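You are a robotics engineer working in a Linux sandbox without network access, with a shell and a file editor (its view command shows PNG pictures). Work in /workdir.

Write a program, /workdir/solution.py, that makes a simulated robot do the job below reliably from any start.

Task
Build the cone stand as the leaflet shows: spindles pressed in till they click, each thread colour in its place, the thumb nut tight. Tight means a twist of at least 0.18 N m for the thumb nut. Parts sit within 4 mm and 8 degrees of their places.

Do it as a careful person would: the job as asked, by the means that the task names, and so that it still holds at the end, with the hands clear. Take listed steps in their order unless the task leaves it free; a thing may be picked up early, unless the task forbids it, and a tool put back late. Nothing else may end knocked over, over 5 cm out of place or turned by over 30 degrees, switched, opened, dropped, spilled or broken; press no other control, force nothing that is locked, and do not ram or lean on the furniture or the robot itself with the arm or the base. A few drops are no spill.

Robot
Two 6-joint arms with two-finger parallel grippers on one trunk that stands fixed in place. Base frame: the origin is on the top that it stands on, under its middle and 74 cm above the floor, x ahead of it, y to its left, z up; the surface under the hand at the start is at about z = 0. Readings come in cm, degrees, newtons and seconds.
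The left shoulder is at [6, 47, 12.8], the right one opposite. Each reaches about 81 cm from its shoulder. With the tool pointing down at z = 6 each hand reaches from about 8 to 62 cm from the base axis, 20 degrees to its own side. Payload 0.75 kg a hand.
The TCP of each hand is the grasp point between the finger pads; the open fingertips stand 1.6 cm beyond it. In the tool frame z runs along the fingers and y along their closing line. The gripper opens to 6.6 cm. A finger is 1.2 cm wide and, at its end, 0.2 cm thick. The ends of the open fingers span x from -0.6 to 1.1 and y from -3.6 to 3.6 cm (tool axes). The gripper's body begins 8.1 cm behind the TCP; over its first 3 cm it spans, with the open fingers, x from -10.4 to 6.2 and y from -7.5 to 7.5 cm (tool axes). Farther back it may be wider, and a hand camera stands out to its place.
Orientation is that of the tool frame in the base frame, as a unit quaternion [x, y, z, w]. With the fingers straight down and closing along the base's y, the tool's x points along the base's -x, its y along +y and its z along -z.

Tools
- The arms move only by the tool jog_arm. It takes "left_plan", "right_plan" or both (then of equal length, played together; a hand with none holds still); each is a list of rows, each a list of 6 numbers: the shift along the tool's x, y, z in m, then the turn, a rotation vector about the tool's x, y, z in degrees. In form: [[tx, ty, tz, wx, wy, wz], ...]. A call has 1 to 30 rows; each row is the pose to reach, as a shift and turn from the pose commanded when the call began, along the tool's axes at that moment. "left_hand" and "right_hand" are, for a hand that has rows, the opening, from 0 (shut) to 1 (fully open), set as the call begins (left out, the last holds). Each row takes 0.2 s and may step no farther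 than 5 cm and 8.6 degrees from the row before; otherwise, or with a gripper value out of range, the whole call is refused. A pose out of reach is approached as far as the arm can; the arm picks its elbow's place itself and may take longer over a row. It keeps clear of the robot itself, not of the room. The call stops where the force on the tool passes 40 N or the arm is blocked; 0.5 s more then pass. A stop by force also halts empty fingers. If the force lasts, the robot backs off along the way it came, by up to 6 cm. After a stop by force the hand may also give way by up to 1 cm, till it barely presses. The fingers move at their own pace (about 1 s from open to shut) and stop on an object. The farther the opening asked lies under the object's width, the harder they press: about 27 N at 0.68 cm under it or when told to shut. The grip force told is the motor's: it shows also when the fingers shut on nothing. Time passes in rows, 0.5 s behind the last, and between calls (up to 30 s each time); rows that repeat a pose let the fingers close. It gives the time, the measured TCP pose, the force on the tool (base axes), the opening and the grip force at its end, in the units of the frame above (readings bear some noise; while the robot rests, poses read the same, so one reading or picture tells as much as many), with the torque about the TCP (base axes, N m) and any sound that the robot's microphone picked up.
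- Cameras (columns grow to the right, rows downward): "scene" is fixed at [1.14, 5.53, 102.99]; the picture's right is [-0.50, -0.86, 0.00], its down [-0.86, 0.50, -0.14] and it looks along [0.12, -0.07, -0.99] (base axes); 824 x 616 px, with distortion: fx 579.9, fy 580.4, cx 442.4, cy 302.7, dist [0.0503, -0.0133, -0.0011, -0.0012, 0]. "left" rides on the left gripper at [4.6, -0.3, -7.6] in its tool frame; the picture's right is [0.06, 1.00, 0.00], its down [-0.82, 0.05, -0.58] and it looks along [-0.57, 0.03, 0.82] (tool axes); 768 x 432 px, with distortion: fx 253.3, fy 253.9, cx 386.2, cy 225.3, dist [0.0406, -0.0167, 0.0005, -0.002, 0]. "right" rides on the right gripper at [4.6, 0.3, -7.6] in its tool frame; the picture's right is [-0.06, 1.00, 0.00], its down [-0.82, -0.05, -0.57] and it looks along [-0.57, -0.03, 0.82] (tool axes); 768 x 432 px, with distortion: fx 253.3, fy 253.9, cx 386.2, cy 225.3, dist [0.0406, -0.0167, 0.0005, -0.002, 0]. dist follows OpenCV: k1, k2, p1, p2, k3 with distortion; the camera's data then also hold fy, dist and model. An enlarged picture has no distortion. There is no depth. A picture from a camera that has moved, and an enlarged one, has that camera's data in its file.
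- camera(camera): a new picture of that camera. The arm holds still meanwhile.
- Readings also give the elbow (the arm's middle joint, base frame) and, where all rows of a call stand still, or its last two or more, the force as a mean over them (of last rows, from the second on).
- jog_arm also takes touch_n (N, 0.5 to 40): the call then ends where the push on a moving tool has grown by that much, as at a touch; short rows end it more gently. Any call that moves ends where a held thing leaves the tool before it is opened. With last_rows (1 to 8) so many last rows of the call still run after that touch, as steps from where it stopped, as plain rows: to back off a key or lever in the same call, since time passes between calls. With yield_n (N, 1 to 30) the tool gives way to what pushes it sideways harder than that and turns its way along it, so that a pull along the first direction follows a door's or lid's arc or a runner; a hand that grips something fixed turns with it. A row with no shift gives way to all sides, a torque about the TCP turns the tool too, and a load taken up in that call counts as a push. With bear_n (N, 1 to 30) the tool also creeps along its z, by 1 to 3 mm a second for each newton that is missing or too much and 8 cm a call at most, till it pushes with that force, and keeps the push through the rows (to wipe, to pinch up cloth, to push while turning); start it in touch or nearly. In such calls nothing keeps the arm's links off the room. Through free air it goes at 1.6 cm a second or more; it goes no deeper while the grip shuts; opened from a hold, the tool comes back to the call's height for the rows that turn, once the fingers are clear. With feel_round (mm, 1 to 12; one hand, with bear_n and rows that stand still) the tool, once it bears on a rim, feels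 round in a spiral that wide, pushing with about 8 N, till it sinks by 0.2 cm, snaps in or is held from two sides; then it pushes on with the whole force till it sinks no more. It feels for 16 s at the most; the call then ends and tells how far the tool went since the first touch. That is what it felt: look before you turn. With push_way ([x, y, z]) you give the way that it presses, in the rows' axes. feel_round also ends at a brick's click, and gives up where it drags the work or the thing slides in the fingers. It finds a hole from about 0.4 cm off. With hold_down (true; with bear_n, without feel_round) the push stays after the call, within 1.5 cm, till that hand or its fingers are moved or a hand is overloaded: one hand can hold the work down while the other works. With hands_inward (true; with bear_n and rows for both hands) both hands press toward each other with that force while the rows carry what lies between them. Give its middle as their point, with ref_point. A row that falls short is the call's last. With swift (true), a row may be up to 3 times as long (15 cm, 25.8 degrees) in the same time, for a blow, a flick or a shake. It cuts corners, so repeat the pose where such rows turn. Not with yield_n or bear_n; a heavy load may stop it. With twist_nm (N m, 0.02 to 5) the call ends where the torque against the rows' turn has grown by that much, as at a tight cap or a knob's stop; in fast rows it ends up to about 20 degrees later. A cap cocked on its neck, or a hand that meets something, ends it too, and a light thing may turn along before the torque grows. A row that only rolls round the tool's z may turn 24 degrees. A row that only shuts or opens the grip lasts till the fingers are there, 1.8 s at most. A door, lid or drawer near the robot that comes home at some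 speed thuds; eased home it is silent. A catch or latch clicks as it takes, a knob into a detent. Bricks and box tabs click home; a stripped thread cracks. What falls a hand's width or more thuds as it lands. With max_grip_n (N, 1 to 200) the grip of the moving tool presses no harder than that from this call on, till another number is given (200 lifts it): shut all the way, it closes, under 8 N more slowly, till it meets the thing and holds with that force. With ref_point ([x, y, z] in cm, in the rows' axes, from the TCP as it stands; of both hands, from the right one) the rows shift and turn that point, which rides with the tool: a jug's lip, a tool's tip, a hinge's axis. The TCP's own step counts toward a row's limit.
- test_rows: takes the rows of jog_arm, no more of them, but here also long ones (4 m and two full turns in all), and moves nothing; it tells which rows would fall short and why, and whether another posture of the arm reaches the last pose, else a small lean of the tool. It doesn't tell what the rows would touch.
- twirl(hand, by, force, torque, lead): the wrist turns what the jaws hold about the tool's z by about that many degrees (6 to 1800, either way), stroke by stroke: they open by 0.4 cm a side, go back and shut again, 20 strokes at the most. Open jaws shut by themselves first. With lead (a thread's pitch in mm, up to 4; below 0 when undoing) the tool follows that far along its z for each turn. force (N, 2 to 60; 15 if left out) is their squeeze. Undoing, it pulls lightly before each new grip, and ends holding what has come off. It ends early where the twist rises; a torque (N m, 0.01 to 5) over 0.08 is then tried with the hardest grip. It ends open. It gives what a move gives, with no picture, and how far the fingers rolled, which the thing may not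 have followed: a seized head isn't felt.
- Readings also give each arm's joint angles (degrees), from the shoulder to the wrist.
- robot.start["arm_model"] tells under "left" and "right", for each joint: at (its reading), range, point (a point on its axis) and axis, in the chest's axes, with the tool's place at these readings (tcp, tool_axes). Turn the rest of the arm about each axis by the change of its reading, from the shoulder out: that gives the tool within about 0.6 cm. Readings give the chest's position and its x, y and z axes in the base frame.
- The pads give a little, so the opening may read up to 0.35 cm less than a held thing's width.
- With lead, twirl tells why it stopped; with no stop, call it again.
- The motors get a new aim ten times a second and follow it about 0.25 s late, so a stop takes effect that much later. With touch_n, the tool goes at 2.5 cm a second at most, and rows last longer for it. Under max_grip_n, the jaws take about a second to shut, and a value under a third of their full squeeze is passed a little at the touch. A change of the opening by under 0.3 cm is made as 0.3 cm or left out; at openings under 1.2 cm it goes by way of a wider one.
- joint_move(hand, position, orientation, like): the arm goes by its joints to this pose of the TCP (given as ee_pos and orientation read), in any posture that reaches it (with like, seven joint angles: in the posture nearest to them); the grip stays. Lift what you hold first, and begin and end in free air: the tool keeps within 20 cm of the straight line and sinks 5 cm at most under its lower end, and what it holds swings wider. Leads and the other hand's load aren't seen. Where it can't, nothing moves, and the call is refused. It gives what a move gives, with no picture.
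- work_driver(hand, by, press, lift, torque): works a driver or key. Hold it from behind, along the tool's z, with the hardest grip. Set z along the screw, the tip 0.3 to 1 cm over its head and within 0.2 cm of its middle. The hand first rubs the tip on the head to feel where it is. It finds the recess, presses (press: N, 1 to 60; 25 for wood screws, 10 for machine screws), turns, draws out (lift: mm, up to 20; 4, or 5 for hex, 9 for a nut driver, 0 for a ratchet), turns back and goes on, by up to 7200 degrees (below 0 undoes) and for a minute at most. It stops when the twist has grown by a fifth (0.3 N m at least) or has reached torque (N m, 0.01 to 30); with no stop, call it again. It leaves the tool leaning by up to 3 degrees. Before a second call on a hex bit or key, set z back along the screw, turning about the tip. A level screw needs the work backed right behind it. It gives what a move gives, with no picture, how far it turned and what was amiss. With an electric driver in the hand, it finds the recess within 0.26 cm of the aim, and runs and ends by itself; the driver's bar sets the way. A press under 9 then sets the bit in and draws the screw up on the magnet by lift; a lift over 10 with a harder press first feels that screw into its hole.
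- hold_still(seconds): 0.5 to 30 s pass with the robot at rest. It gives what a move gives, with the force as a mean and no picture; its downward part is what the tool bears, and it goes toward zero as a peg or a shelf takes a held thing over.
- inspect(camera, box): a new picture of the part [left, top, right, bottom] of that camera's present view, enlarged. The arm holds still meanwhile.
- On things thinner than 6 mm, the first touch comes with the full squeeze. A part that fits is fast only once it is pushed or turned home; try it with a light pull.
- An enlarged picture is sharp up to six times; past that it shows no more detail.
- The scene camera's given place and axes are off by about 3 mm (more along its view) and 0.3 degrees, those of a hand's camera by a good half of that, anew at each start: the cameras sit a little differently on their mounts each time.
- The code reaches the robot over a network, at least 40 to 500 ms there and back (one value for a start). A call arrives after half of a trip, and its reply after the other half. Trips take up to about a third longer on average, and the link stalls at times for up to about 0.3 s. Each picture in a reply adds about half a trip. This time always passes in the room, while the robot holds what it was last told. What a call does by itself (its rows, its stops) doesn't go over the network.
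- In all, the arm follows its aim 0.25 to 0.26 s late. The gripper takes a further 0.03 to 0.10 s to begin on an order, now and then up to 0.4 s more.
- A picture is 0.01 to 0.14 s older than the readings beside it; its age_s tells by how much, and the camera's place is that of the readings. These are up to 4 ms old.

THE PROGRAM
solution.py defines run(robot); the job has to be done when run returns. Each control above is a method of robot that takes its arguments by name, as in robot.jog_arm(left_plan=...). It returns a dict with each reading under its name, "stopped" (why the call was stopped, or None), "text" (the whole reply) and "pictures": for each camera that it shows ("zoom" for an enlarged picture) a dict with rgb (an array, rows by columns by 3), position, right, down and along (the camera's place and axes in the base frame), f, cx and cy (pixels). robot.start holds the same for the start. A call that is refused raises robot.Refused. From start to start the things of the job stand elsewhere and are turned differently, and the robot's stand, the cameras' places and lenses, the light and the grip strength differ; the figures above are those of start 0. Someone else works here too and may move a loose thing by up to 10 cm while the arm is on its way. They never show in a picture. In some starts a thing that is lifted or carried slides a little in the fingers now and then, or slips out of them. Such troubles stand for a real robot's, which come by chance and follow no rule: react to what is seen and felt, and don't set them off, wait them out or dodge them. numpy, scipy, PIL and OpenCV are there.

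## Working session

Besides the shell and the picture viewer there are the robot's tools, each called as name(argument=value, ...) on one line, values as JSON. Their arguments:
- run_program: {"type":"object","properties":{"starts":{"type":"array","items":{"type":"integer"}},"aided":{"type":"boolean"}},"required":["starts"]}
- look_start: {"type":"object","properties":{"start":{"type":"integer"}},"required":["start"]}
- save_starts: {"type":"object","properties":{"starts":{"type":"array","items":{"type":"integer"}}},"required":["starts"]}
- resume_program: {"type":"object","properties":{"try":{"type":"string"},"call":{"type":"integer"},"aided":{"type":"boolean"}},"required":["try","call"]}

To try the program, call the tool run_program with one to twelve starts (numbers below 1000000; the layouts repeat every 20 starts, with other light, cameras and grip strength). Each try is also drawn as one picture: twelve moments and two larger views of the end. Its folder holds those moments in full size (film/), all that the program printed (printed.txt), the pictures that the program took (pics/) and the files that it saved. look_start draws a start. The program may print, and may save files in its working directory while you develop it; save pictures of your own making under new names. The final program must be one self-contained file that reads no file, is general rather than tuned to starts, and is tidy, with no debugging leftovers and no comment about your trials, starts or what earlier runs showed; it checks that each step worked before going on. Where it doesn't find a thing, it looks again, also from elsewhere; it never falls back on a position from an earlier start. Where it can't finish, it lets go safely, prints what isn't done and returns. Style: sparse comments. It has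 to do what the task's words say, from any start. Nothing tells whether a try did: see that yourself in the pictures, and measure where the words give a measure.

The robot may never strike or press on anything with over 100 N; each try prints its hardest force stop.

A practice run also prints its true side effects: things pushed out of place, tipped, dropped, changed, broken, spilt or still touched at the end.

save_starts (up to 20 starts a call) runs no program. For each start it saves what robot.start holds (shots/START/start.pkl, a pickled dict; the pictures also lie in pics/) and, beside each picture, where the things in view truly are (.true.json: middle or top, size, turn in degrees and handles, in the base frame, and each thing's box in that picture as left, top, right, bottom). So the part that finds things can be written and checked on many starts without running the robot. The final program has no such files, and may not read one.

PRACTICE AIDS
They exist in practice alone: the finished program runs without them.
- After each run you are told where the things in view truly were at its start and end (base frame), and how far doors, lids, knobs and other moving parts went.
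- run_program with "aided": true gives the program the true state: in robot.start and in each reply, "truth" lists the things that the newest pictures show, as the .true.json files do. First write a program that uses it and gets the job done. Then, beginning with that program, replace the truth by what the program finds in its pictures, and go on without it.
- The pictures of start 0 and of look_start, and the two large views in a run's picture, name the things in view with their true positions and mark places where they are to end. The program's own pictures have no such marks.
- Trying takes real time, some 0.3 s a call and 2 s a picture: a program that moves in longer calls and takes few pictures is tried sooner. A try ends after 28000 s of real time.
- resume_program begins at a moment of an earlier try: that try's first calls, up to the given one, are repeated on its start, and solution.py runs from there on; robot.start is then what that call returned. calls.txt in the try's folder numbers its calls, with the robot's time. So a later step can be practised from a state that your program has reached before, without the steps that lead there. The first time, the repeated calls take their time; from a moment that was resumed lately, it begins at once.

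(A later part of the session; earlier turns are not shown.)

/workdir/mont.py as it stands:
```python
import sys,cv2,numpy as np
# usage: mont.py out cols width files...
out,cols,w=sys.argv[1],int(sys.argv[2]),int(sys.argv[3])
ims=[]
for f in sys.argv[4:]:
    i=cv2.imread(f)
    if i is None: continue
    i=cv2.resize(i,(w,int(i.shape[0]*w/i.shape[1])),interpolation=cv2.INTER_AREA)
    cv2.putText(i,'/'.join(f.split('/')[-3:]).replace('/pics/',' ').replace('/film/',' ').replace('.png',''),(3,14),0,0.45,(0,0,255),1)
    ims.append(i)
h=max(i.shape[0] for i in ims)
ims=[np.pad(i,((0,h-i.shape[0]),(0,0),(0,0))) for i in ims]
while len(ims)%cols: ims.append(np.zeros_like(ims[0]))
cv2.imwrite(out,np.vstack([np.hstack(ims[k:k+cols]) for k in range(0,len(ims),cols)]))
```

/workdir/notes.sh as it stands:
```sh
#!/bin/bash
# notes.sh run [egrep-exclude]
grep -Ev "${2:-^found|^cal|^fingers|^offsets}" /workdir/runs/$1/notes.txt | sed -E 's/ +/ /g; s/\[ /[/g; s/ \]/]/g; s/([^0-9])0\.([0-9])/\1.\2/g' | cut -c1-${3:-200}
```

run_program(starts=[1,14,17,19], aided=true)

```text
start 1: the program ran to its end; ended at 1032 s after 222 calls; force stops 0; side effects: none; picture: runs/017_start1/film.png
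truly, at the start (base frame, cm): cone stand base middle [31.2, -7.2, 3.3], turned -90.0 degrees; foam pad middle [29.7, 18.5, 1.1], turned 81.0 degrees; cone holder middle [20.8, -33.1, 2.9], turned 18.0 degrees; thread cone middle [29.2, -25.7, 5.4], turned -90.0 degrees; foam pad middle [29.2, 11.3, 1.1], turned -90.0 degrees; cone holder middle [11.6, -23.2, 2.7], turned -89.0 degrees; thread cone middle [37.1, -24.2, 5.4], turned 110.0 degrees; foam pad middle [40.8, 16.1, 1.1], turned -9.0 degrees; cone holder middle [13.4, -29.4, 2.9], turned -24.0 degrees; thread cone middle [32.6, -37.3, 5.4], turned -8.0 degrees; square mast middle [42.7, -6.8, 2.0], turned 45.0 degrees; thread guide bar middle [17.2, -7.2, 1.2], turned 90.0 degrees; steel spindle middle [19.7, 20.3, 5.4], turned 90.0 degrees; steel spindle middle [19.7, 15.5, 5.4], turned 90.0 degrees; steel spindle middle [19.7, 10.7, 5.4], turned 90.0 degrees; thumb nut middle [38.6, 8.4, 1.4], turned 39.0 degrees
truly, at the end (base frame, cm): cone stand base middle [31.2, -7.2, 3.3], turned -90.0 degrees; foam pad middle [29.7, 18.5, 1.1], turned 81.0 degrees; cone holder middle [20.8, -33.1, 2.9], turned 18.0 degrees; thread cone middle [29.2, -25.7, 5.4], turned -90.0 degrees; foam pad middle [29.2, 11.3, 1.1], turned -90.0 degrees; cone holder middle [11.6, -23.2, 2.6], turned -89.0 degrees; thread cone middle [37.1, -24.2, 5.4], turned 110.0 degrees; foam pad middle [40.8, 16.1, 1.1], turned -9.0 degrees; cone holder middle [13.4, -29.4, 2.9], turned -24.0 degrees; thread cone middle [32.6, -37.3, 5.4], turned -8.0 degrees; square mast middle [35.8, -7.2, 14.2], turned -90.0 degrees; thread guide bar middle [26.8, -5.3, 3.2], turned -99.0 degrees; steel spindle middle [19.7, 20.3, 5.4], turned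 90.0 degrees; steel spindle middle [19.7, 15.5, 5.4], turned 90.0 degrees; steel spindle middle [19.7, 10.7, 5.4], turned 90.0 degrees; thumb nut middle [38.6, 8.4, 1.4], turned 39.0 degrees
CRASH Lost('the guide bar is not where it was')

start 14: the program ran to its end; ended at 304 s after 183 calls; force stops 0; side effects: cs nut is still touched; picture: runs/017_start14/film.png
truly, at the start (base frame, cm): cone stand base middle [30.4, 3.8, 3.3], turned -88.0 degrees; foam pad middle [31.6, 30.2, 1.1], turned -72.0 degrees; cone holder middle [13.5, -17.5, 2.9], turned 120.0 degrees; thread cone middle [29.0, -14.8, 5.4], turned -88.0 degrees; foam pad middle [27.7, 22.2, 1.1], turned -88.0 degrees; cone holder middle [19.3, -16.4, 2.9], turned -177.0 degrees; thread cone middle [42.1, -14.1, 5.4], turned 121.0 degrees; foam pad middle [40.4, 36.8, 1.0], turned 20.0 degrees; cone holder middle [15.9, -30.2, 2.6], turned 30.0 degrees; thread cone middle [38.7, -29.4, 5.2], turned -169.0 degrees; square mast middle [41.9, 4.6, 2.0], turned 43.0 degrees; thread guide bar middle [16.4, 3.3, 1.2], turned 92.0 degrees; steel spindle middle [17.9, 30.9, 5.4], turned 92.0 degrees; steel spindle middle [18.1, 26.1, 5.4], turned 92.0 degrees; steel spindle middle [18.3, 21.3, 5.4], turned 92.0 degrees; thumb nut middle [36.3, 19.5, 1.4], turned -143.0 degrees
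truly, at the end (base frame, cm): cone stand base middle [30.4, 3.8, 3.3], turned -88.0 degrees; foam pad middle [31.6, 30.2, 1.1], turned -72.0 degrees; cone holder middle [13.5, -17.5, 2.9], turned 120.0 degrees; thread cone middle [29.0, -14.8, 5.4], turned -88.0 degrees; foam pad middle [27.7, 22.2, 1.1], turned -88.0 degrees; cone holder middle [19.3, -16.4, 2.9], turned -177.0 degrees; thread cone middle [42.1, -14.1, 5.4], turned 121.0 degrees; foam pad middle [40.4, 36.8, 1.0], turned 20.0 degrees; cone holder middle [15.9, -30.2, 2.6], turned 30.0 degrees; thread cone middle [38.7, -29.4, 5.2], turned -169.0 degrees; square mast middle [34.8, 3.9, 14.2], turned -88.0 degrees; thread guide bar middle [31.6, 3.8, 23.5], turned -88.0 degrees; steel spindle middle [17.9, 30.9, 5.4], turned 92.0 degrees; steel spindle middle [18.1, 26.1, 5.4], turned 92.0 degrees; steel spindle middle [18.3, 21.3, 5.4], turned 92.0 degrees; thumb nut middle [34.9, 4.2, 27.9], turned -64.0 degrees
CRASH Trouble('no free way for the left arm')

start 17: the program ran to its end; ended at 166 s after 81 calls; force stops 0; side effects: none; picture: runs/017_start17/film.png
truly, at the start (base frame, cm): cone stand base middle [33.7, 2.6, 3.3], turned 88.0 degrees; foam pad middle [27.8, 33.0, 1.1], turned 50.0 degrees; cone holder middle [8.1, -14.9, 2.3], turned 40.0 degrees; thread cone middle [30.8, -14.8, 5.4], turned 56.0 degrees; foam pad middle [29.9, 23.2, 1.1], turned 5.0 degrees; cone holder middle [17.8, -11.9, 2.9], turned 32.0 degrees; thread cone middle [41.3, -18.9, 5.4], turned 0.0 degrees; foam pad middle [38.9, 33.0, 1.1], turned -154.0 degrees; cone holder middle [16.0, -30.6, 2.6], turned 15.0 degrees; thread cone middle [33.2, -28.5, 5.4], turned 16.0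 degrees; square mast middle [42.7, 3.2, 2.0], turned 17.0 degrees; thread guide bar middle [17.2, 2.8, 1.2], turned 90.0 degrees; steel spindle middle [19.7, 30.3, 5.4], turned 90.0 degrees; steel spindle middle [19.7, 25.5, 5.4], turned 90.0 degrees; steel spindle middle [19.7, 20.7, 5.4], turned 90.0 degrees; thumb nut middle [36.5, 18.7, 1.4], turned 144.0 degrees
truly, at the end (base frame, cm): cone stand base middle [33.7, 2.6, 3.3], turned 88.0 degrees; foam pad middle [27.8, 33.0, 1.1], turned 50.0 degrees; cone holder middle [8.1, -14.9, 2.3], turned 40.0 degrees; thread cone middle [30.8, -14.8, 5.4], turned 56.0 degrees; foam pad middle [29.9, 23.2, 1.1], turned 5.0 degrees; cone holder middle [17.8, -11.9, 2.9], turned 32.0 degrees; thread cone middle [41.3, -18.9, 5.4], turned 0.0 degrees; foam pad middle [38.9, 33.0, 1.1], turned -154.0 degrees; cone holder middle [16.0, -30.6, 2.6], turned 15.0 degrees; thread cone middle [33.2, -28.5, 5.4], turned 16.0 degrees; square mast middle [29.1, 2.8, 14.2], turned -92.0 degrees; thread guide bar middle [17.2, 2.8, 1.2], turned 90.0 degrees; steel spindle middle [19.7, 30.3, 5.4], turned 90.0 degrees; steel spindle middle [19.7, 25.5, 5.4], turned 90.0 degrees; steel spindle middle [19.7, 20.7, 5.4], turned 90.0 degrees; thumb nut middle [36.5, 18.7, 1.4], turned 144.0 degrees
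CRASH Trouble('no free way for the left arm')

start 19: the program ran to its end; ended at 365 s after 260 calls; force stops 0; side effects: cs nut is still touched; picture: runs/017_start19/film.png
truly, at the start (base frame, cm): cone stand base middle [33.2, -2.7, 3.3], turned -91.0 degrees; foam pad middle [46.4, 24.3, 1.0], turned -27.0 degrees; cone holder middle [16.0, -22.2, 2.9], turned 57.0 degrees; thread cone middle [32.1, -19.7, 5.4], turned -161.0 degrees; foam pad middle [29.2, 16.3, 1.1], turned -90.0 degrees; cone holder middle [23.5, -26.6, 2.9], turned -74.0 degrees; thread cone middle [43.1, -21.1, 5.4], turned -80.0 degrees; foam pad middle [35.5, 29.9, 1.1], turned -144.0 degrees; cone holder middle [16.7, -32.9, 2.9], turned 153.0 degrees; thread cone middle [30.5, -32.6, 5.4], turned 174.0 degrees; square mast middle [42.7, -1.8, 2.0], turned 14.0 degrees; thread guide bar middle [17.2, -2.2, 1.2], turned 90.0 degrees; steel spindle middle [19.7, 25.3, 5.4], turned 90.0 degrees; steel spindle middle [19.7, 20.5, 5.4], turned 90.0 degrees; steel spindle middle [19.7, 15.7, 5.4], turned 90.0 degrees; thumb nut middle [35.8, 13.5, 1.4], turned -105.0 degrees
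truly, at the end (base frame, cm): cone stand base middle [33.2, -2.7, 3.3], turned -91.0 degrees; foam pad middle [46.4, 24.3, 1.0], turned -27.0 degrees; cone holder middle [16.0, -22.2, 2.9], turned 57.0 degrees; thread cone middle [32.1, -19.7, 5.4], turned -161.0 degrees; foam pad middle [29.2, 16.3, 1.1], turned -90.0 degrees; cone holder middle [23.5, -26.6, 2.9], turned -74.0 degrees; thread cone middle [43.1, -21.1, 5.4], turned -80.0 degrees; foam pad middle [35.5, 29.9, 1.1], turned -144.0 degrees; cone holder middle [16.7, -32.9, 2.9], turned 153.0 degrees; thread cone middle [30.5, -32.6, 5.4], turned 174.0 degrees; square mast middle [37.5, -2.8, 14.2], turned -91.0 degrees; thread guide bar middle [34.3, -2.7, 23.5], turned -91.0 degrees; steel spindle middle [19.7, 25.3, 5.4], turned 90.0 degrees; steel spindle middle [19.7, 20.5, 5.4], turned 90.0 degrees; steel spindle middle [19.7, 15.7, 5.4], turned 90.0 degrees; thumb nut middle [37.2, -2.8, 25.7], turned -99.0 degrees
CRASH Refused('row 1 steps farther than a row can; nothing moved')
```

```bash
cd /workdir; for s in 19 14; do echo == $s; ./notes.sh 017_start$s '^found|^cal|^fingers|^offsets|trim|gauge|File|\^\^|^   +[a-z~]' 170 | sed 's/ Fz.*//' | uniq | tail -62; done
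```

```text
== 19
 sunk .42 [.06 -.06]
 sunk .4 [.11 -.02]
watch 7.29
tight way [-1.04 -1. -1.29 -.78 -.5 -.5 -1.29 -.65 -.5 -.5 -.4 -.65 -.5 -.5] [3. 2.3]
lined guide bar [0. .5 .99] [.24 .32 .34] [.5 .62 -1.05] release 0.
 sunk -.43 [.02 .02]
 sunk -.84 [.11 -.19]
 is in .98 -.86 [-.09 .09] 2.38
 sunk .58 [.06 .07]
 sunk .56 [-.02 -.09]
 sunk .54 [.07 -.05]
 sunk .57 [.07 -.04]
 sunk .53 [-.02 .14]
 sunk .5 [.12 -.12]
 sunk .44 [.01 .05]
 sunk -3.82 [-.46 -.28]
SEATED guide bar .97 [.35 .11 .17] [1.57 -4.83 -.84]
 TRUE thread guide bar [34.4, -2.7, 23.5] -91. 6 [22.3, 24.7]
STATE bardone call 189
plan thumb nut left 5.29 4.8 tilt 42. at [0. 0. 1.21] [-31.73 27.79 101.22 -47.3 60.48 115.22]
TROUBLE Lost('the thumb nut is not where it was') call 194
 TRUE trouble thumb nut [38.1, 22.5, 1.4] -105. 0 [.6, 2.1]
refresh thumb nut .74 [2.1 9.33 .01]
again thumb nut 2 1 [np.float64(.79), np.float64(.76)] [37.32 22.89 1.39]
plan thumb nut left 5.43 4.8 tilt 42. at [0. 0. 1.21] [-20.67 28.12 100.24 -36.59 72.4 131.97]
locate thumb nut .91 [.82 .76] moved [.06 -.01 -.01] z .63 free 7.43 [.11 .15 .02]
grip thumb nut 2.48 2.6 [-.03 .02 .1] 32.8
TROUBLE Unfit('the thumb nut cannot be fitted as it is held') call 206
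 TRUE trouble cone stand base [33.2, -2.7, 3.3] -91. 0 [.6, 6.0]
 sunk .45 [-.16 .04]
 sunk .01 [.06 -.09]
plan thumb nut left 5.31 4.8 tilt 42. at [0. 0. 1.21] [-19.72 26.02 105.45 -43.59 66.25 123.52]
locate thumb nut .91 [.76 .69] moved [.11 -.22 -.01] z .59 free 9.38 [.12 .14 -.05]
grip thumb nut 2.48 2.6 [-0. -.05 -0.] 32.8
TROUBLE Unfit('the thumb nut cannot be fitted as it is held') call 225
 TRUE trouble cone stand base [33.2, -2.7, 3.3] -91. 0 [.6, 6.0]
 sunk .58 [-.18 .02]
 sunk -.01 [.04 -.09]
plan thumb nut left 5.31 4.8 tilt 42. at [0. 0. 1.21] [-19.72 26.02 105.45 -43.59 66.25 123.52]
locate thumb nut .88 [.68 .78] moved [.12 -.1 .03] z .63 free 7.74 [.14 .19 .04]
plan thumb nut left 5.15 4.8 tilt 42. at [0. 0. 1.21] [-22.74 23.3 105.98 -37.28 61.53 117.81]
locate thumb nut .89 [.74 .73] moved [-.12 -.19 -.05] z .61 free 6.37 [.05 .03 -.04]
plan thumb nut left 5.31 4.8 tilt 42. at [0. 0. 1.21] [-19.8 26.29 104.94 -43.49 66.47 123.38]
locate thumb nut .9 [.76 .72] moved [0. 0. .01] z .62 free 10.68 [.18 .25 -.02]
grip thumb nut 2.48 2.6 [-.01 -.12 -.06] 32.7
watch 2.07
 in hand .69 [-.08 .01 -.61] [.02 9.43 -.01]
lined thumb nut [.86 .72 .49] [-.08 .4 -1.21] [-1.43 -1.12 -.39] release 0.
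mast [36.93 -2.68 2.3] [.23 -1.06 -1.47]
 sunk .18 [.16 .16]
on ase [33.2, -2.7, 3.3] -91. 0 bar [34.3, -2.7, 23.5] -91. 6 nut [37.2, -2.8, 25.7] -99. 1 tcp [36.79 -2.3 27.2] F [-1.9 4.7 .7] Tq [-.18 -.5 .04] gap 2.48
 in hand .68 [.89 -0. -.13] [-.04 -24.27 .02]
height -.15 [.01 .35 1.4]
 TRUE on square mast [37.5, -2.8, 14.2] -91. 2 [2.6, 25.7]
 TRUE on thread guide bar [34.3, -2.7, 23.5] -91. 6 [22.4, 24.5]
 TRUE on thumb nut [37.2, -2.8, 25.7] -99. 1 [24.9, 26.4]
STATE nut call 259
range 0 0
CRASH Traceback (most recent call last):
 DEV.calls += 1; return getattr(s.r, n)(**k)
Refused: row 1 steps farther than a row can; nothing moved

== 14
 sunk -.4 [.04 .07]
 sunk -.38 [-.03 .15]
 sunk -.39 [.01 .01]
watch 3.
 in hand .86 [.45 -.09 -.02] [.8 3.29 .71]
lined mast [.84 .86] [.96 -.16 -.35] [1.38 3.11 .52] release 0.
 sunk -1.12 [-.11 -.07]
 is in .74 -1.12 [.04 0.] .39
 sunk -3.21 [.17 .33]
SEATED mast .77 [-.02 -0. -.02] [-.77 .16 -.4]
 TRUE square mast [35.0, 3.9, 14.2] -88. 0 [2.6, 25.7]
STATE astdone call 103
plan guide bar left 2.91 3.5 tilt 28. at [-3.5 0. 1.17] [-66.09 32.29 86.7 -27.65 70.57 118.96]
locate guide bar .97 [.99 .99] moved [-.15 -.09 -.07] z .39 free .3 [0. 0. 0.]
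grip guide bar 1.31 1.3 [-.03 -.06 .1] 32.8
watch 2.32
lined guide bar [1. .8 .99] [.13 .31 .02] [.25 .88 .72] release 0.
 sunk -.92 [-.04 -.04]
 is in .96 -1.31 [-.04 -.24] .93
 sunk .07 [.04 -0.]
 sunk .07 [.01 .18]
 sunk .09 [.22 .05]
 sunk -.78 [.04 .16]
 sunk -1.03 [.16 -.11]
SEATED guide bar .62 [.07 -.11 .3] [-1.34 -3.59 -2.35]
 TRUE thread guide bar [31.6, 3.8, 23.5] -88. 6 [22.2, 24.7]
STATE bardone call 155
plan thumb nut left 2.88 4.8 tilt 28. at [0. 0. 1.17] [-35.56 10. 122.63 -33.15 27.87 60.92]
locate thumb nut .91 [.7 .79] moved [.26 -.27 -.12] z .4 free 6. [.06 .24 .09]
plan thumb nut left 3. 4.8 tilt 28. at [0. 0. 1.17] [-34.84 11.01 121.28 -32.63 30.37 77.23]
locate thumb nut .8 [.56 .76] moved [-.09 -.46 .07] z .57 free 11.04 [.06 .06 .25]
plan thumb nut left 3.7 4.8 tilt 28. at [0. 0. 1.17] [-27.51 11.96 126.14 -63.89 33.81 109.69]
locate thumb nut .92 [.56 .62] moved [-.03 .71 .01] z .82 free 29.63 [.03 -.85 -.4]
plan thumb nut left 3.05 4.8 tilt 28. at [0. 0. 1.17] [-31.19 11.69 120.71 -40.33 35.22 83.92]
locate thumb nut .87 [.68 .82] moved [.02 -.1 .05] z .87 free 5.56 [.04 -.22 -.41]
TROUBLE Trouble('the thumb nut does not keep still') call 164
 TRUE trouble cone stand base [30.4, 3.8, 3.3] -88. 0 [.6, 6.0]
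plan thumb nut left 3.03 4.8 tilt 28. at [0. 0. 1.17] [-34.71 10.99 121.56 -33.53 29.99 77.36]
locate thumb nut .79 [.79 .53] moved [-.08 -.33 -.1] z .35 free 23.64 [.13 -.34 -.62]
plan thumb nut left 3.06 4.8 tilt 28. at [0. 0. 1.17] [-32.05 12.9 120.05 -40.81 34.6 84.17]
locate thumb nut .87 [.79 .74] moved [.01 .05 .02] z .37 free 5.7 [.09 .2 .03]
grip thumb nut 2.46 2.6 [-.06 .03 -.01] 32.7
watch 2.76
lined thumb nut [.86 .72 .67] [-.24 .28 .13] [-3.65 -1.3 -5.32] release 0.
TROUBLE Unfit('the thumb nut cannot be fitted as it is held') call 182
 TRUE trouble cone stand base [30.4, 3.8, 3.3] -88. 0 [.6, 6.0]
tight way [-1.37 -1.22 -1.29 -1.01 -1.32 -1.6 -1.29 -1.13 -1.6 -1.6 -1.29 -1.13 -1.6 -1.6] [1.91 .85]
TROUBLE Trouble('no free way for the left arm') call 183
 TRUE trouble cone stand base [30.4, 3.8, 3.3] -88. 0 [.6, 6.0]
TROUBLE Unfit('the thumb nut cannot be fitted as it is held') call 183
 TRUE trouble cone stand base [30.4, 3.8, 3.3] -88. 0 [.6, 6.0]
tight way [-1.37 -1.22 -1.29 -1.01 -1.32 -1.6 -1.29 -1.13 -1.6 -1.6 -1.29 -1.13 -1.6 -1.6] [1.91 .85]
TROUBLE Trouble('no free way for the left arm') call 183
 TRUE trouble cone stand base [30.4, 3.8, 3.3] -88. 0 [.6, 6.0]
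TROUBLE Unfit('the thumb nut cannot be fitted as it is held') call 183
 TRUE trouble cone stand base [30.4, 3.8, 3.3] -88. 0 [.6, 6.0]
tight way [-1.37 -1.22 -1.29 -1.01 -1.32 -1.6 -1.29 -1.13 -1.6 -1.6 -1.29 -1.13 -1.6 -1.6] [1.91 .85]
TROUBLE Trouble('no free way for the left arm') call 183
 TRUE trouble cone stand base [30.4, 3.8, 3.3] -88. 0 [.6, 6.0]
CRASH Traceback (most recent call last):
<run_path>.Trouble: no free way for the left arm
```

```bash
cd /workdir/runs/017_start19; ls f*jpg | tr '\n' ' '; python3 ../../mont.py /tmp/m.jpg 2 700 $(ls f*gaugethread* f*gaugeguide* 2>/dev/null | tail -2) $(ls f*_thumbnut* | tail -1) $(ls f*gaugethumb* | tail -5 | head -1) $(ls f*gaugethumb* | tail -2)
```

```text
f001_mast_0.jpg f002_gaugemast_0.jpg f002_gaugemast_1.jpg f003_gaugemast_0.jpg f003_gaugemast_1.jpg f004_gaugemast_0.jpg f004_gaugemast_1.jpg f005_guidebar_0.jpg f006_gaugeguidebar_0.jpg f006_gaugeguidebar_1.jpg f007_gaugeguidebar_0.jpg f007_gaugeguidebar_1.jpg f008_gaugeguidebar_0.jpg f008_gaugeguidebar_1.jpg f009_gaugeguidebar_0.jpg f009_gaugeguidebar_1.jpg f010_gaugeguidebar_0.jpg f010_gaugeguidebar_1.jpg f011_gaugeguidebar_0.jpg f011_gaugeguidebar_1.jpg f012_thumbnut_0.jpg f013_thumbnut_0.jpg f014_thumbnut_0.jpg f015_thumbnut_0.jpg f016_thumbnut_0.jpg f017_gaugethumbnut_0.jpg f017_gaugethumbnut_1.jpg f018_gaugethumbnut_0.jpg f018_gaugethumbnut_1.jpg f019_gaugethumbnut_0.jpg f019_gaugethumbnut_1.jpg f020_gaugethumbnut_0.jpg f020_gaugethumbnut_1.jpg 
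```

View /tmp/m.jpg

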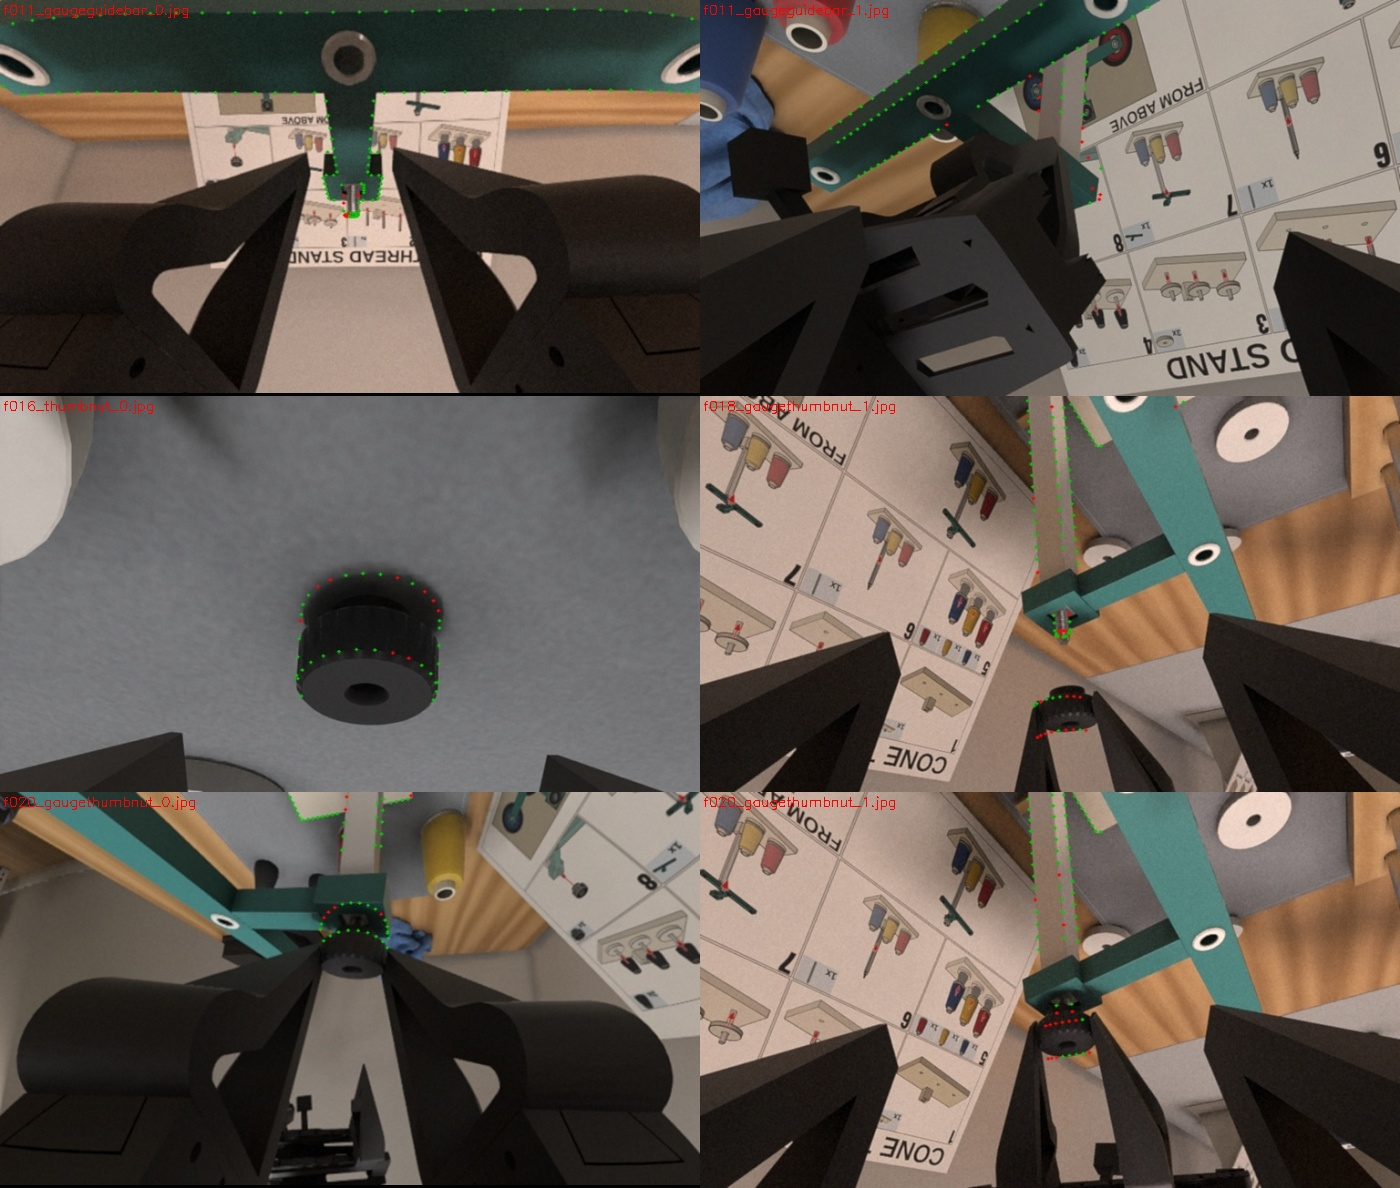

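```bash
cd /workdir; for s in 1 17; do echo == $s; ./notes.sh 017_start$s '^found|^cal|^fingers|^offsets|trim|gauge|File|\^\^|^   +[a-z~]|^again|^refresh|watch' 170 | sed 's/ Fz.*//' | uniq | tail -n +8 | head -44; done; ls runs/017_start19/pics | tail -22 | grep png | tr '\n' ' '
```

```text
== 1
 is in .79 -1.05 [.05 -.18] 1.99
 sunk -3.33 [.06 .42]
SEATED mast .72 [-.01 -.01 -.17] [-.36 -.16 1.22]
 TRUE square mast [35.8, -7.2, 14.2] -90. 0 [2.6, 25.7]
STATE astdone call 55
plan guide bar right 2.42 3.5 tilt 20. at [-3.5 0. 1.13] [64.69 25.9 95.95 18.02 68.72 -122.22]
tight way [-1.11 -1.21 -1.03 -1.16 -.5 -.93 -1.1 -.45 -.84 -1.01 -.21 -.45 -.84 -1.01] [.82 3.]
locate guide bar .92 [.97 .97] moved [-.14 .02 .05] z .61 free .58 [.01 -.01 .01]
grip guide bar 1.31 1.3 [0. .02 .1] 24.5
lined guide bar [.84 .64 .99] [.04 .13 .16] [.13 .07 .35] release 0.
 sunk -.75 [-.02 -.12]
 is in .97 -.74 [-.07 -.15] .7
 sunk .79 [.08 -.02]
 sunk -.65 [-.01 .08]
 sunk -.97 [.01 -.06]
 !! right call 98 heard: thud, thud
SEATED guide bar .23 [-.5 -.03 -.01] [-4.03 1.55 -2.55]
TROUBLE Lost('the guide bar is not where it was') call 101
 TRUE trouble thread guide bar [26.8, -5.3, 3.2] -99. 180 [2.6, 3.8]
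plan guide bar right 1.4 4. tilt 10. at [-6.4 -2.8 1.05] [55.3 14.37 68.3 4.19 94.67 -32.24]
TROUBLE Lost('the guide bar is not where it was') call 122
 TRUE trouble thread guide bar [26.8, -5.3, 3.2] -99. 180 [2.6, 3.8]
plan guide bar right 1.4 4. tilt 10. at [-6.4 -2.8 1.05] [55.3 14.37 68.3 4.19 94.67 -32.24]
TROUBLE Lost('the guide bar is not where it was') call 142
 TRUE trouble thread guide bar [26.8, -5.3, 3.2] -99. 180 [2.6, 3.8]
plan guide bar right 1.4 4. tilt 10. at [-6.4 -2.8 1.05] [55.3 14.37 68.3 4.19 94.67 -32.24]
TROUBLE Lost('the guide bar is not where it was') call 162
 TRUE trouble thread guide bar [26.8, -5.3, 3.2] -99. 180 [2.6, 3.8]
plan guide bar right 1.4 4. tilt 10. at [-6.4 -2.8 1.05] [55.3 14.37 68.3 4.19 94.67 -32.24]
TROUBLE Lost('the guide bar is not where it was') call 182
 TRUE trouble thread guide bar [26.8, -5.3, 3.2] -99. 180 [2.6, 3.8]
plan guide bar right 1.4 4. tilt 10. at [-6.4 -2.8 1.05] [55.3 14.37 68.3 4.19 94.67 -32.24]
TROUBLE Lost('the guide bar is not where it was') call 202
 TRUE trouble thread guide bar [26.8, -5.3, 3.2] -99. 180 [2.6, 3.8]
plan guide bar right 1.4 4. tilt 10. at [-6.4 -2.8 1.05] [55.3 14.37 68.3 4.19 94.67 -32.24]
TROUBLE Lost('the guide bar is not where it was') call 222
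 TRUE trouble thread guide bar [26.8, -5.3, 3.2] -99. 180 [2.6, 3.8]
CRASH Traceback (most recent call last):
<run_path>.Lost: the guide bar is not where it was

== 17
locate mast .83 [.93 .93] moved [.06 -.1 .04] z 1.82 free 90.04 [-0. -.04 .07]
grip mast 1.33 1.4 [-.2 -.08 .05] 32.6
tight way [-1.16 -1.08 -1.36 -1.12 -1.48 -1.05 -1.36 -1.04 -1.11 -1.21 -1.36 -1.04 -1.11 -1.21] [.13 2.2]
lined mast [.74 .95] [.23 -.07 -.11] [-.26 .27 -.97] release 0.
 sunk -1.23 [-.02 .15]
 is in .85 -1.26 [-.21 .32] 1.55
 sunk -3.37 [-.05 -.25]
SEATED mast .77 [-.03 -.01 0.] [.87 .53 2.88]
 TRUE square mast [29.1, 2.8, 14.2] -92. 0 [2.6, 25.7]
STATE astdone call 65
plan guide bar left 1.99 4. tilt 20. at [-6.4 -2.8 1.13] [-68.05 16.89 110.9 -11.92 34.29 31.72]
tight way [-.46 -.01 -.2 -.5 -.98 -1.64 -.2 -.6 -1.22 -1. -.2 -.6 -1.22 -1.] [3. 2.55]
locate guide bar .52 [.51 .48] moved [-.12 3.7 .13] z .61 free 1.91 [-.02 .32 .04]
plan guide bar left 1.99 4. tilt 20. at [-6.4 -2.8 1.13] [-65.98 11.48 118.97 -13.75 32.05 35.72]
TROUBLE Lost('the guide bar is not where it was') call 72
 TRUE trouble thread guide bar [17.2, 2.8, 1.2] 90. 0 [.6, 1.8]
plan guide bar left 1.95 4. tilt 20. at [-6.4 -2.8 1.13] [-68.18 16.89 111.1 -11.6 33.98 31.4]
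tight way [-1.23 -1.01 -1.02 -1.53 -1.52 -1.16 -1.02 -1.53 -1.16 -1.16 -1.02 -1.53 -1.16 -1.16] [3. 2.57]
TROUBLE Trouble('no free way for the left arm') call 76
 TRUE trouble cone stand base [33.7, 2.6, 3.3] 88. 0 [.6, 6.0]
plan guide bar left 1.95 4. tilt 20. at [-6.4 -2.8 1.13] [-68.18 16.89 111.1 -11.6 33.98 31.4]
tight way [-1.23 -1.01 -1.02 -1.53 -1.52 -1.16 -1.02 -1.53 -1.16 -1.16 -1.02 -1.53 -1.16 -1.16] [3. 2.57]
TROUBLE Trouble('no free way for the left arm') call 77
 TRUE trouble cone stand base [33.7, 2.6, 3.3] 88. 0 [.6, 6.0]
plan guide bar left 1.95 4. tilt 20. at [-6.4 -2.8 1.13] [-68.18 16.89 111.1 -11.6 33.98 31.4]
tight way [-1.23 -1.01 -1.02 -1.53 -1.52 -1.16 -1.02 -1.53 -1.16 -1.16 -1.02 -1.53 -1.16 -1.16] [3. 2.57]
TROUBLE Trouble('no free way for the left arm') call 78
 TRUE trouble cone stand base [33.7, 2.6, 3.3] 88. 0 [.6, 6.0]
plan guide bar left 1.95 4. tilt 20. at [-6.4 -2.8 1.13] [-68.18 16.89 111.1 -11.6 33.98 31.4]
tight way [-1.23 -1.01 -1.02 -1.53 -1.52 -1.16 -1.02 -1.53 -1.16 -1.16 -1.02 -1.53 -1.16 -1.16] [3. 2.57]
TROUBLE Trouble('no free way for the left arm') call 79
 TRUE trouble cone stand base [33.7, 2.6, 3.3] 88. 0 [.6, 6.0]
plan guide bar left 1.95 4. tilt 20. at [-6.4 -2.8 1.13] [-68.18 16.89 111.1 -11.6 33.98 31.4]
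tight way [-1.23 -1.01 -1.02 -1.53 -1.52 -1.16 -1.02 -1.53 -1.16 -1.16 -1.02 -1.53 -1.16 -1.16] [3. 2.57]
TROUBLE Trouble('no free way for the left arm') call 80
 TRUE trouble cone stand base [33.7, 2.6, 3.3] 88. 0 [.6, 6.0]
plan guide bar left 1.95 4. tilt 20. at [-6.4 -2.8 1.13] [-68.18 16.89 111.1 -11.6 33.98 31.4]
tight way [-1.23 -1.01 -1.02 -1.53 -1.52 -1.16 -1.02 -1.53 -1.16 -1.16 -1.02 -1.53 -1.16 -1.16] [3. 2.57]
TROUBLE Trouble('no free way for the left arm') call 81
 TRUE trouble cone stand base [33.7, 2.6, 3.3] 88. 0 [.6, 6.0]
CRASH Traceback (most recent call last):
<run_path>.Trouble: no free way for the left arm

230_zoom.png 248_scene.png 250_zoom.png 269_scene.png 271_zoom.png 273_zoom.png 275_zoom.png 285_left.png 286_zoom.png 291_left.png 292_zoom.png 
```

```bash
cd /workdir/runs/017_start17; ls f*jpg | tail -4; ls pics | grep png | tail -8; python3 - <<'E'
import cv2,glob,numpy as np
a=cv2.imread('../017_start19/pics/275_zoom.png'); print(a.shape)
a=(255*(a/255.)**.5).astype(np.uint8)[150:400,270:520]; a=cv2.resize(a,None,fx=2.5,fy=2.5,interpolation=cv2.INTER_CUBIC); cv2.imwrite('/tmp/n1.png',a)
E
python3 ../../mont.py /tmp/m.jpg 2 640 $(ls f*guidebar* | head -2) $(ls pics/*zoom.png | tail -2 | head -1) /tmp/n1.png
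```

```text
f005_gaugemast_1.jpg
f006_gaugemast_0.jpg
f006_gaugemast_1.jpg
f007_guidebar_0.jpg
090_left.png
094_scene.png
095_scene.png
096_scene.png
097_scene.png
098_scene.png
099_scene.png
100_scene.png
(435, 768, 3)
```

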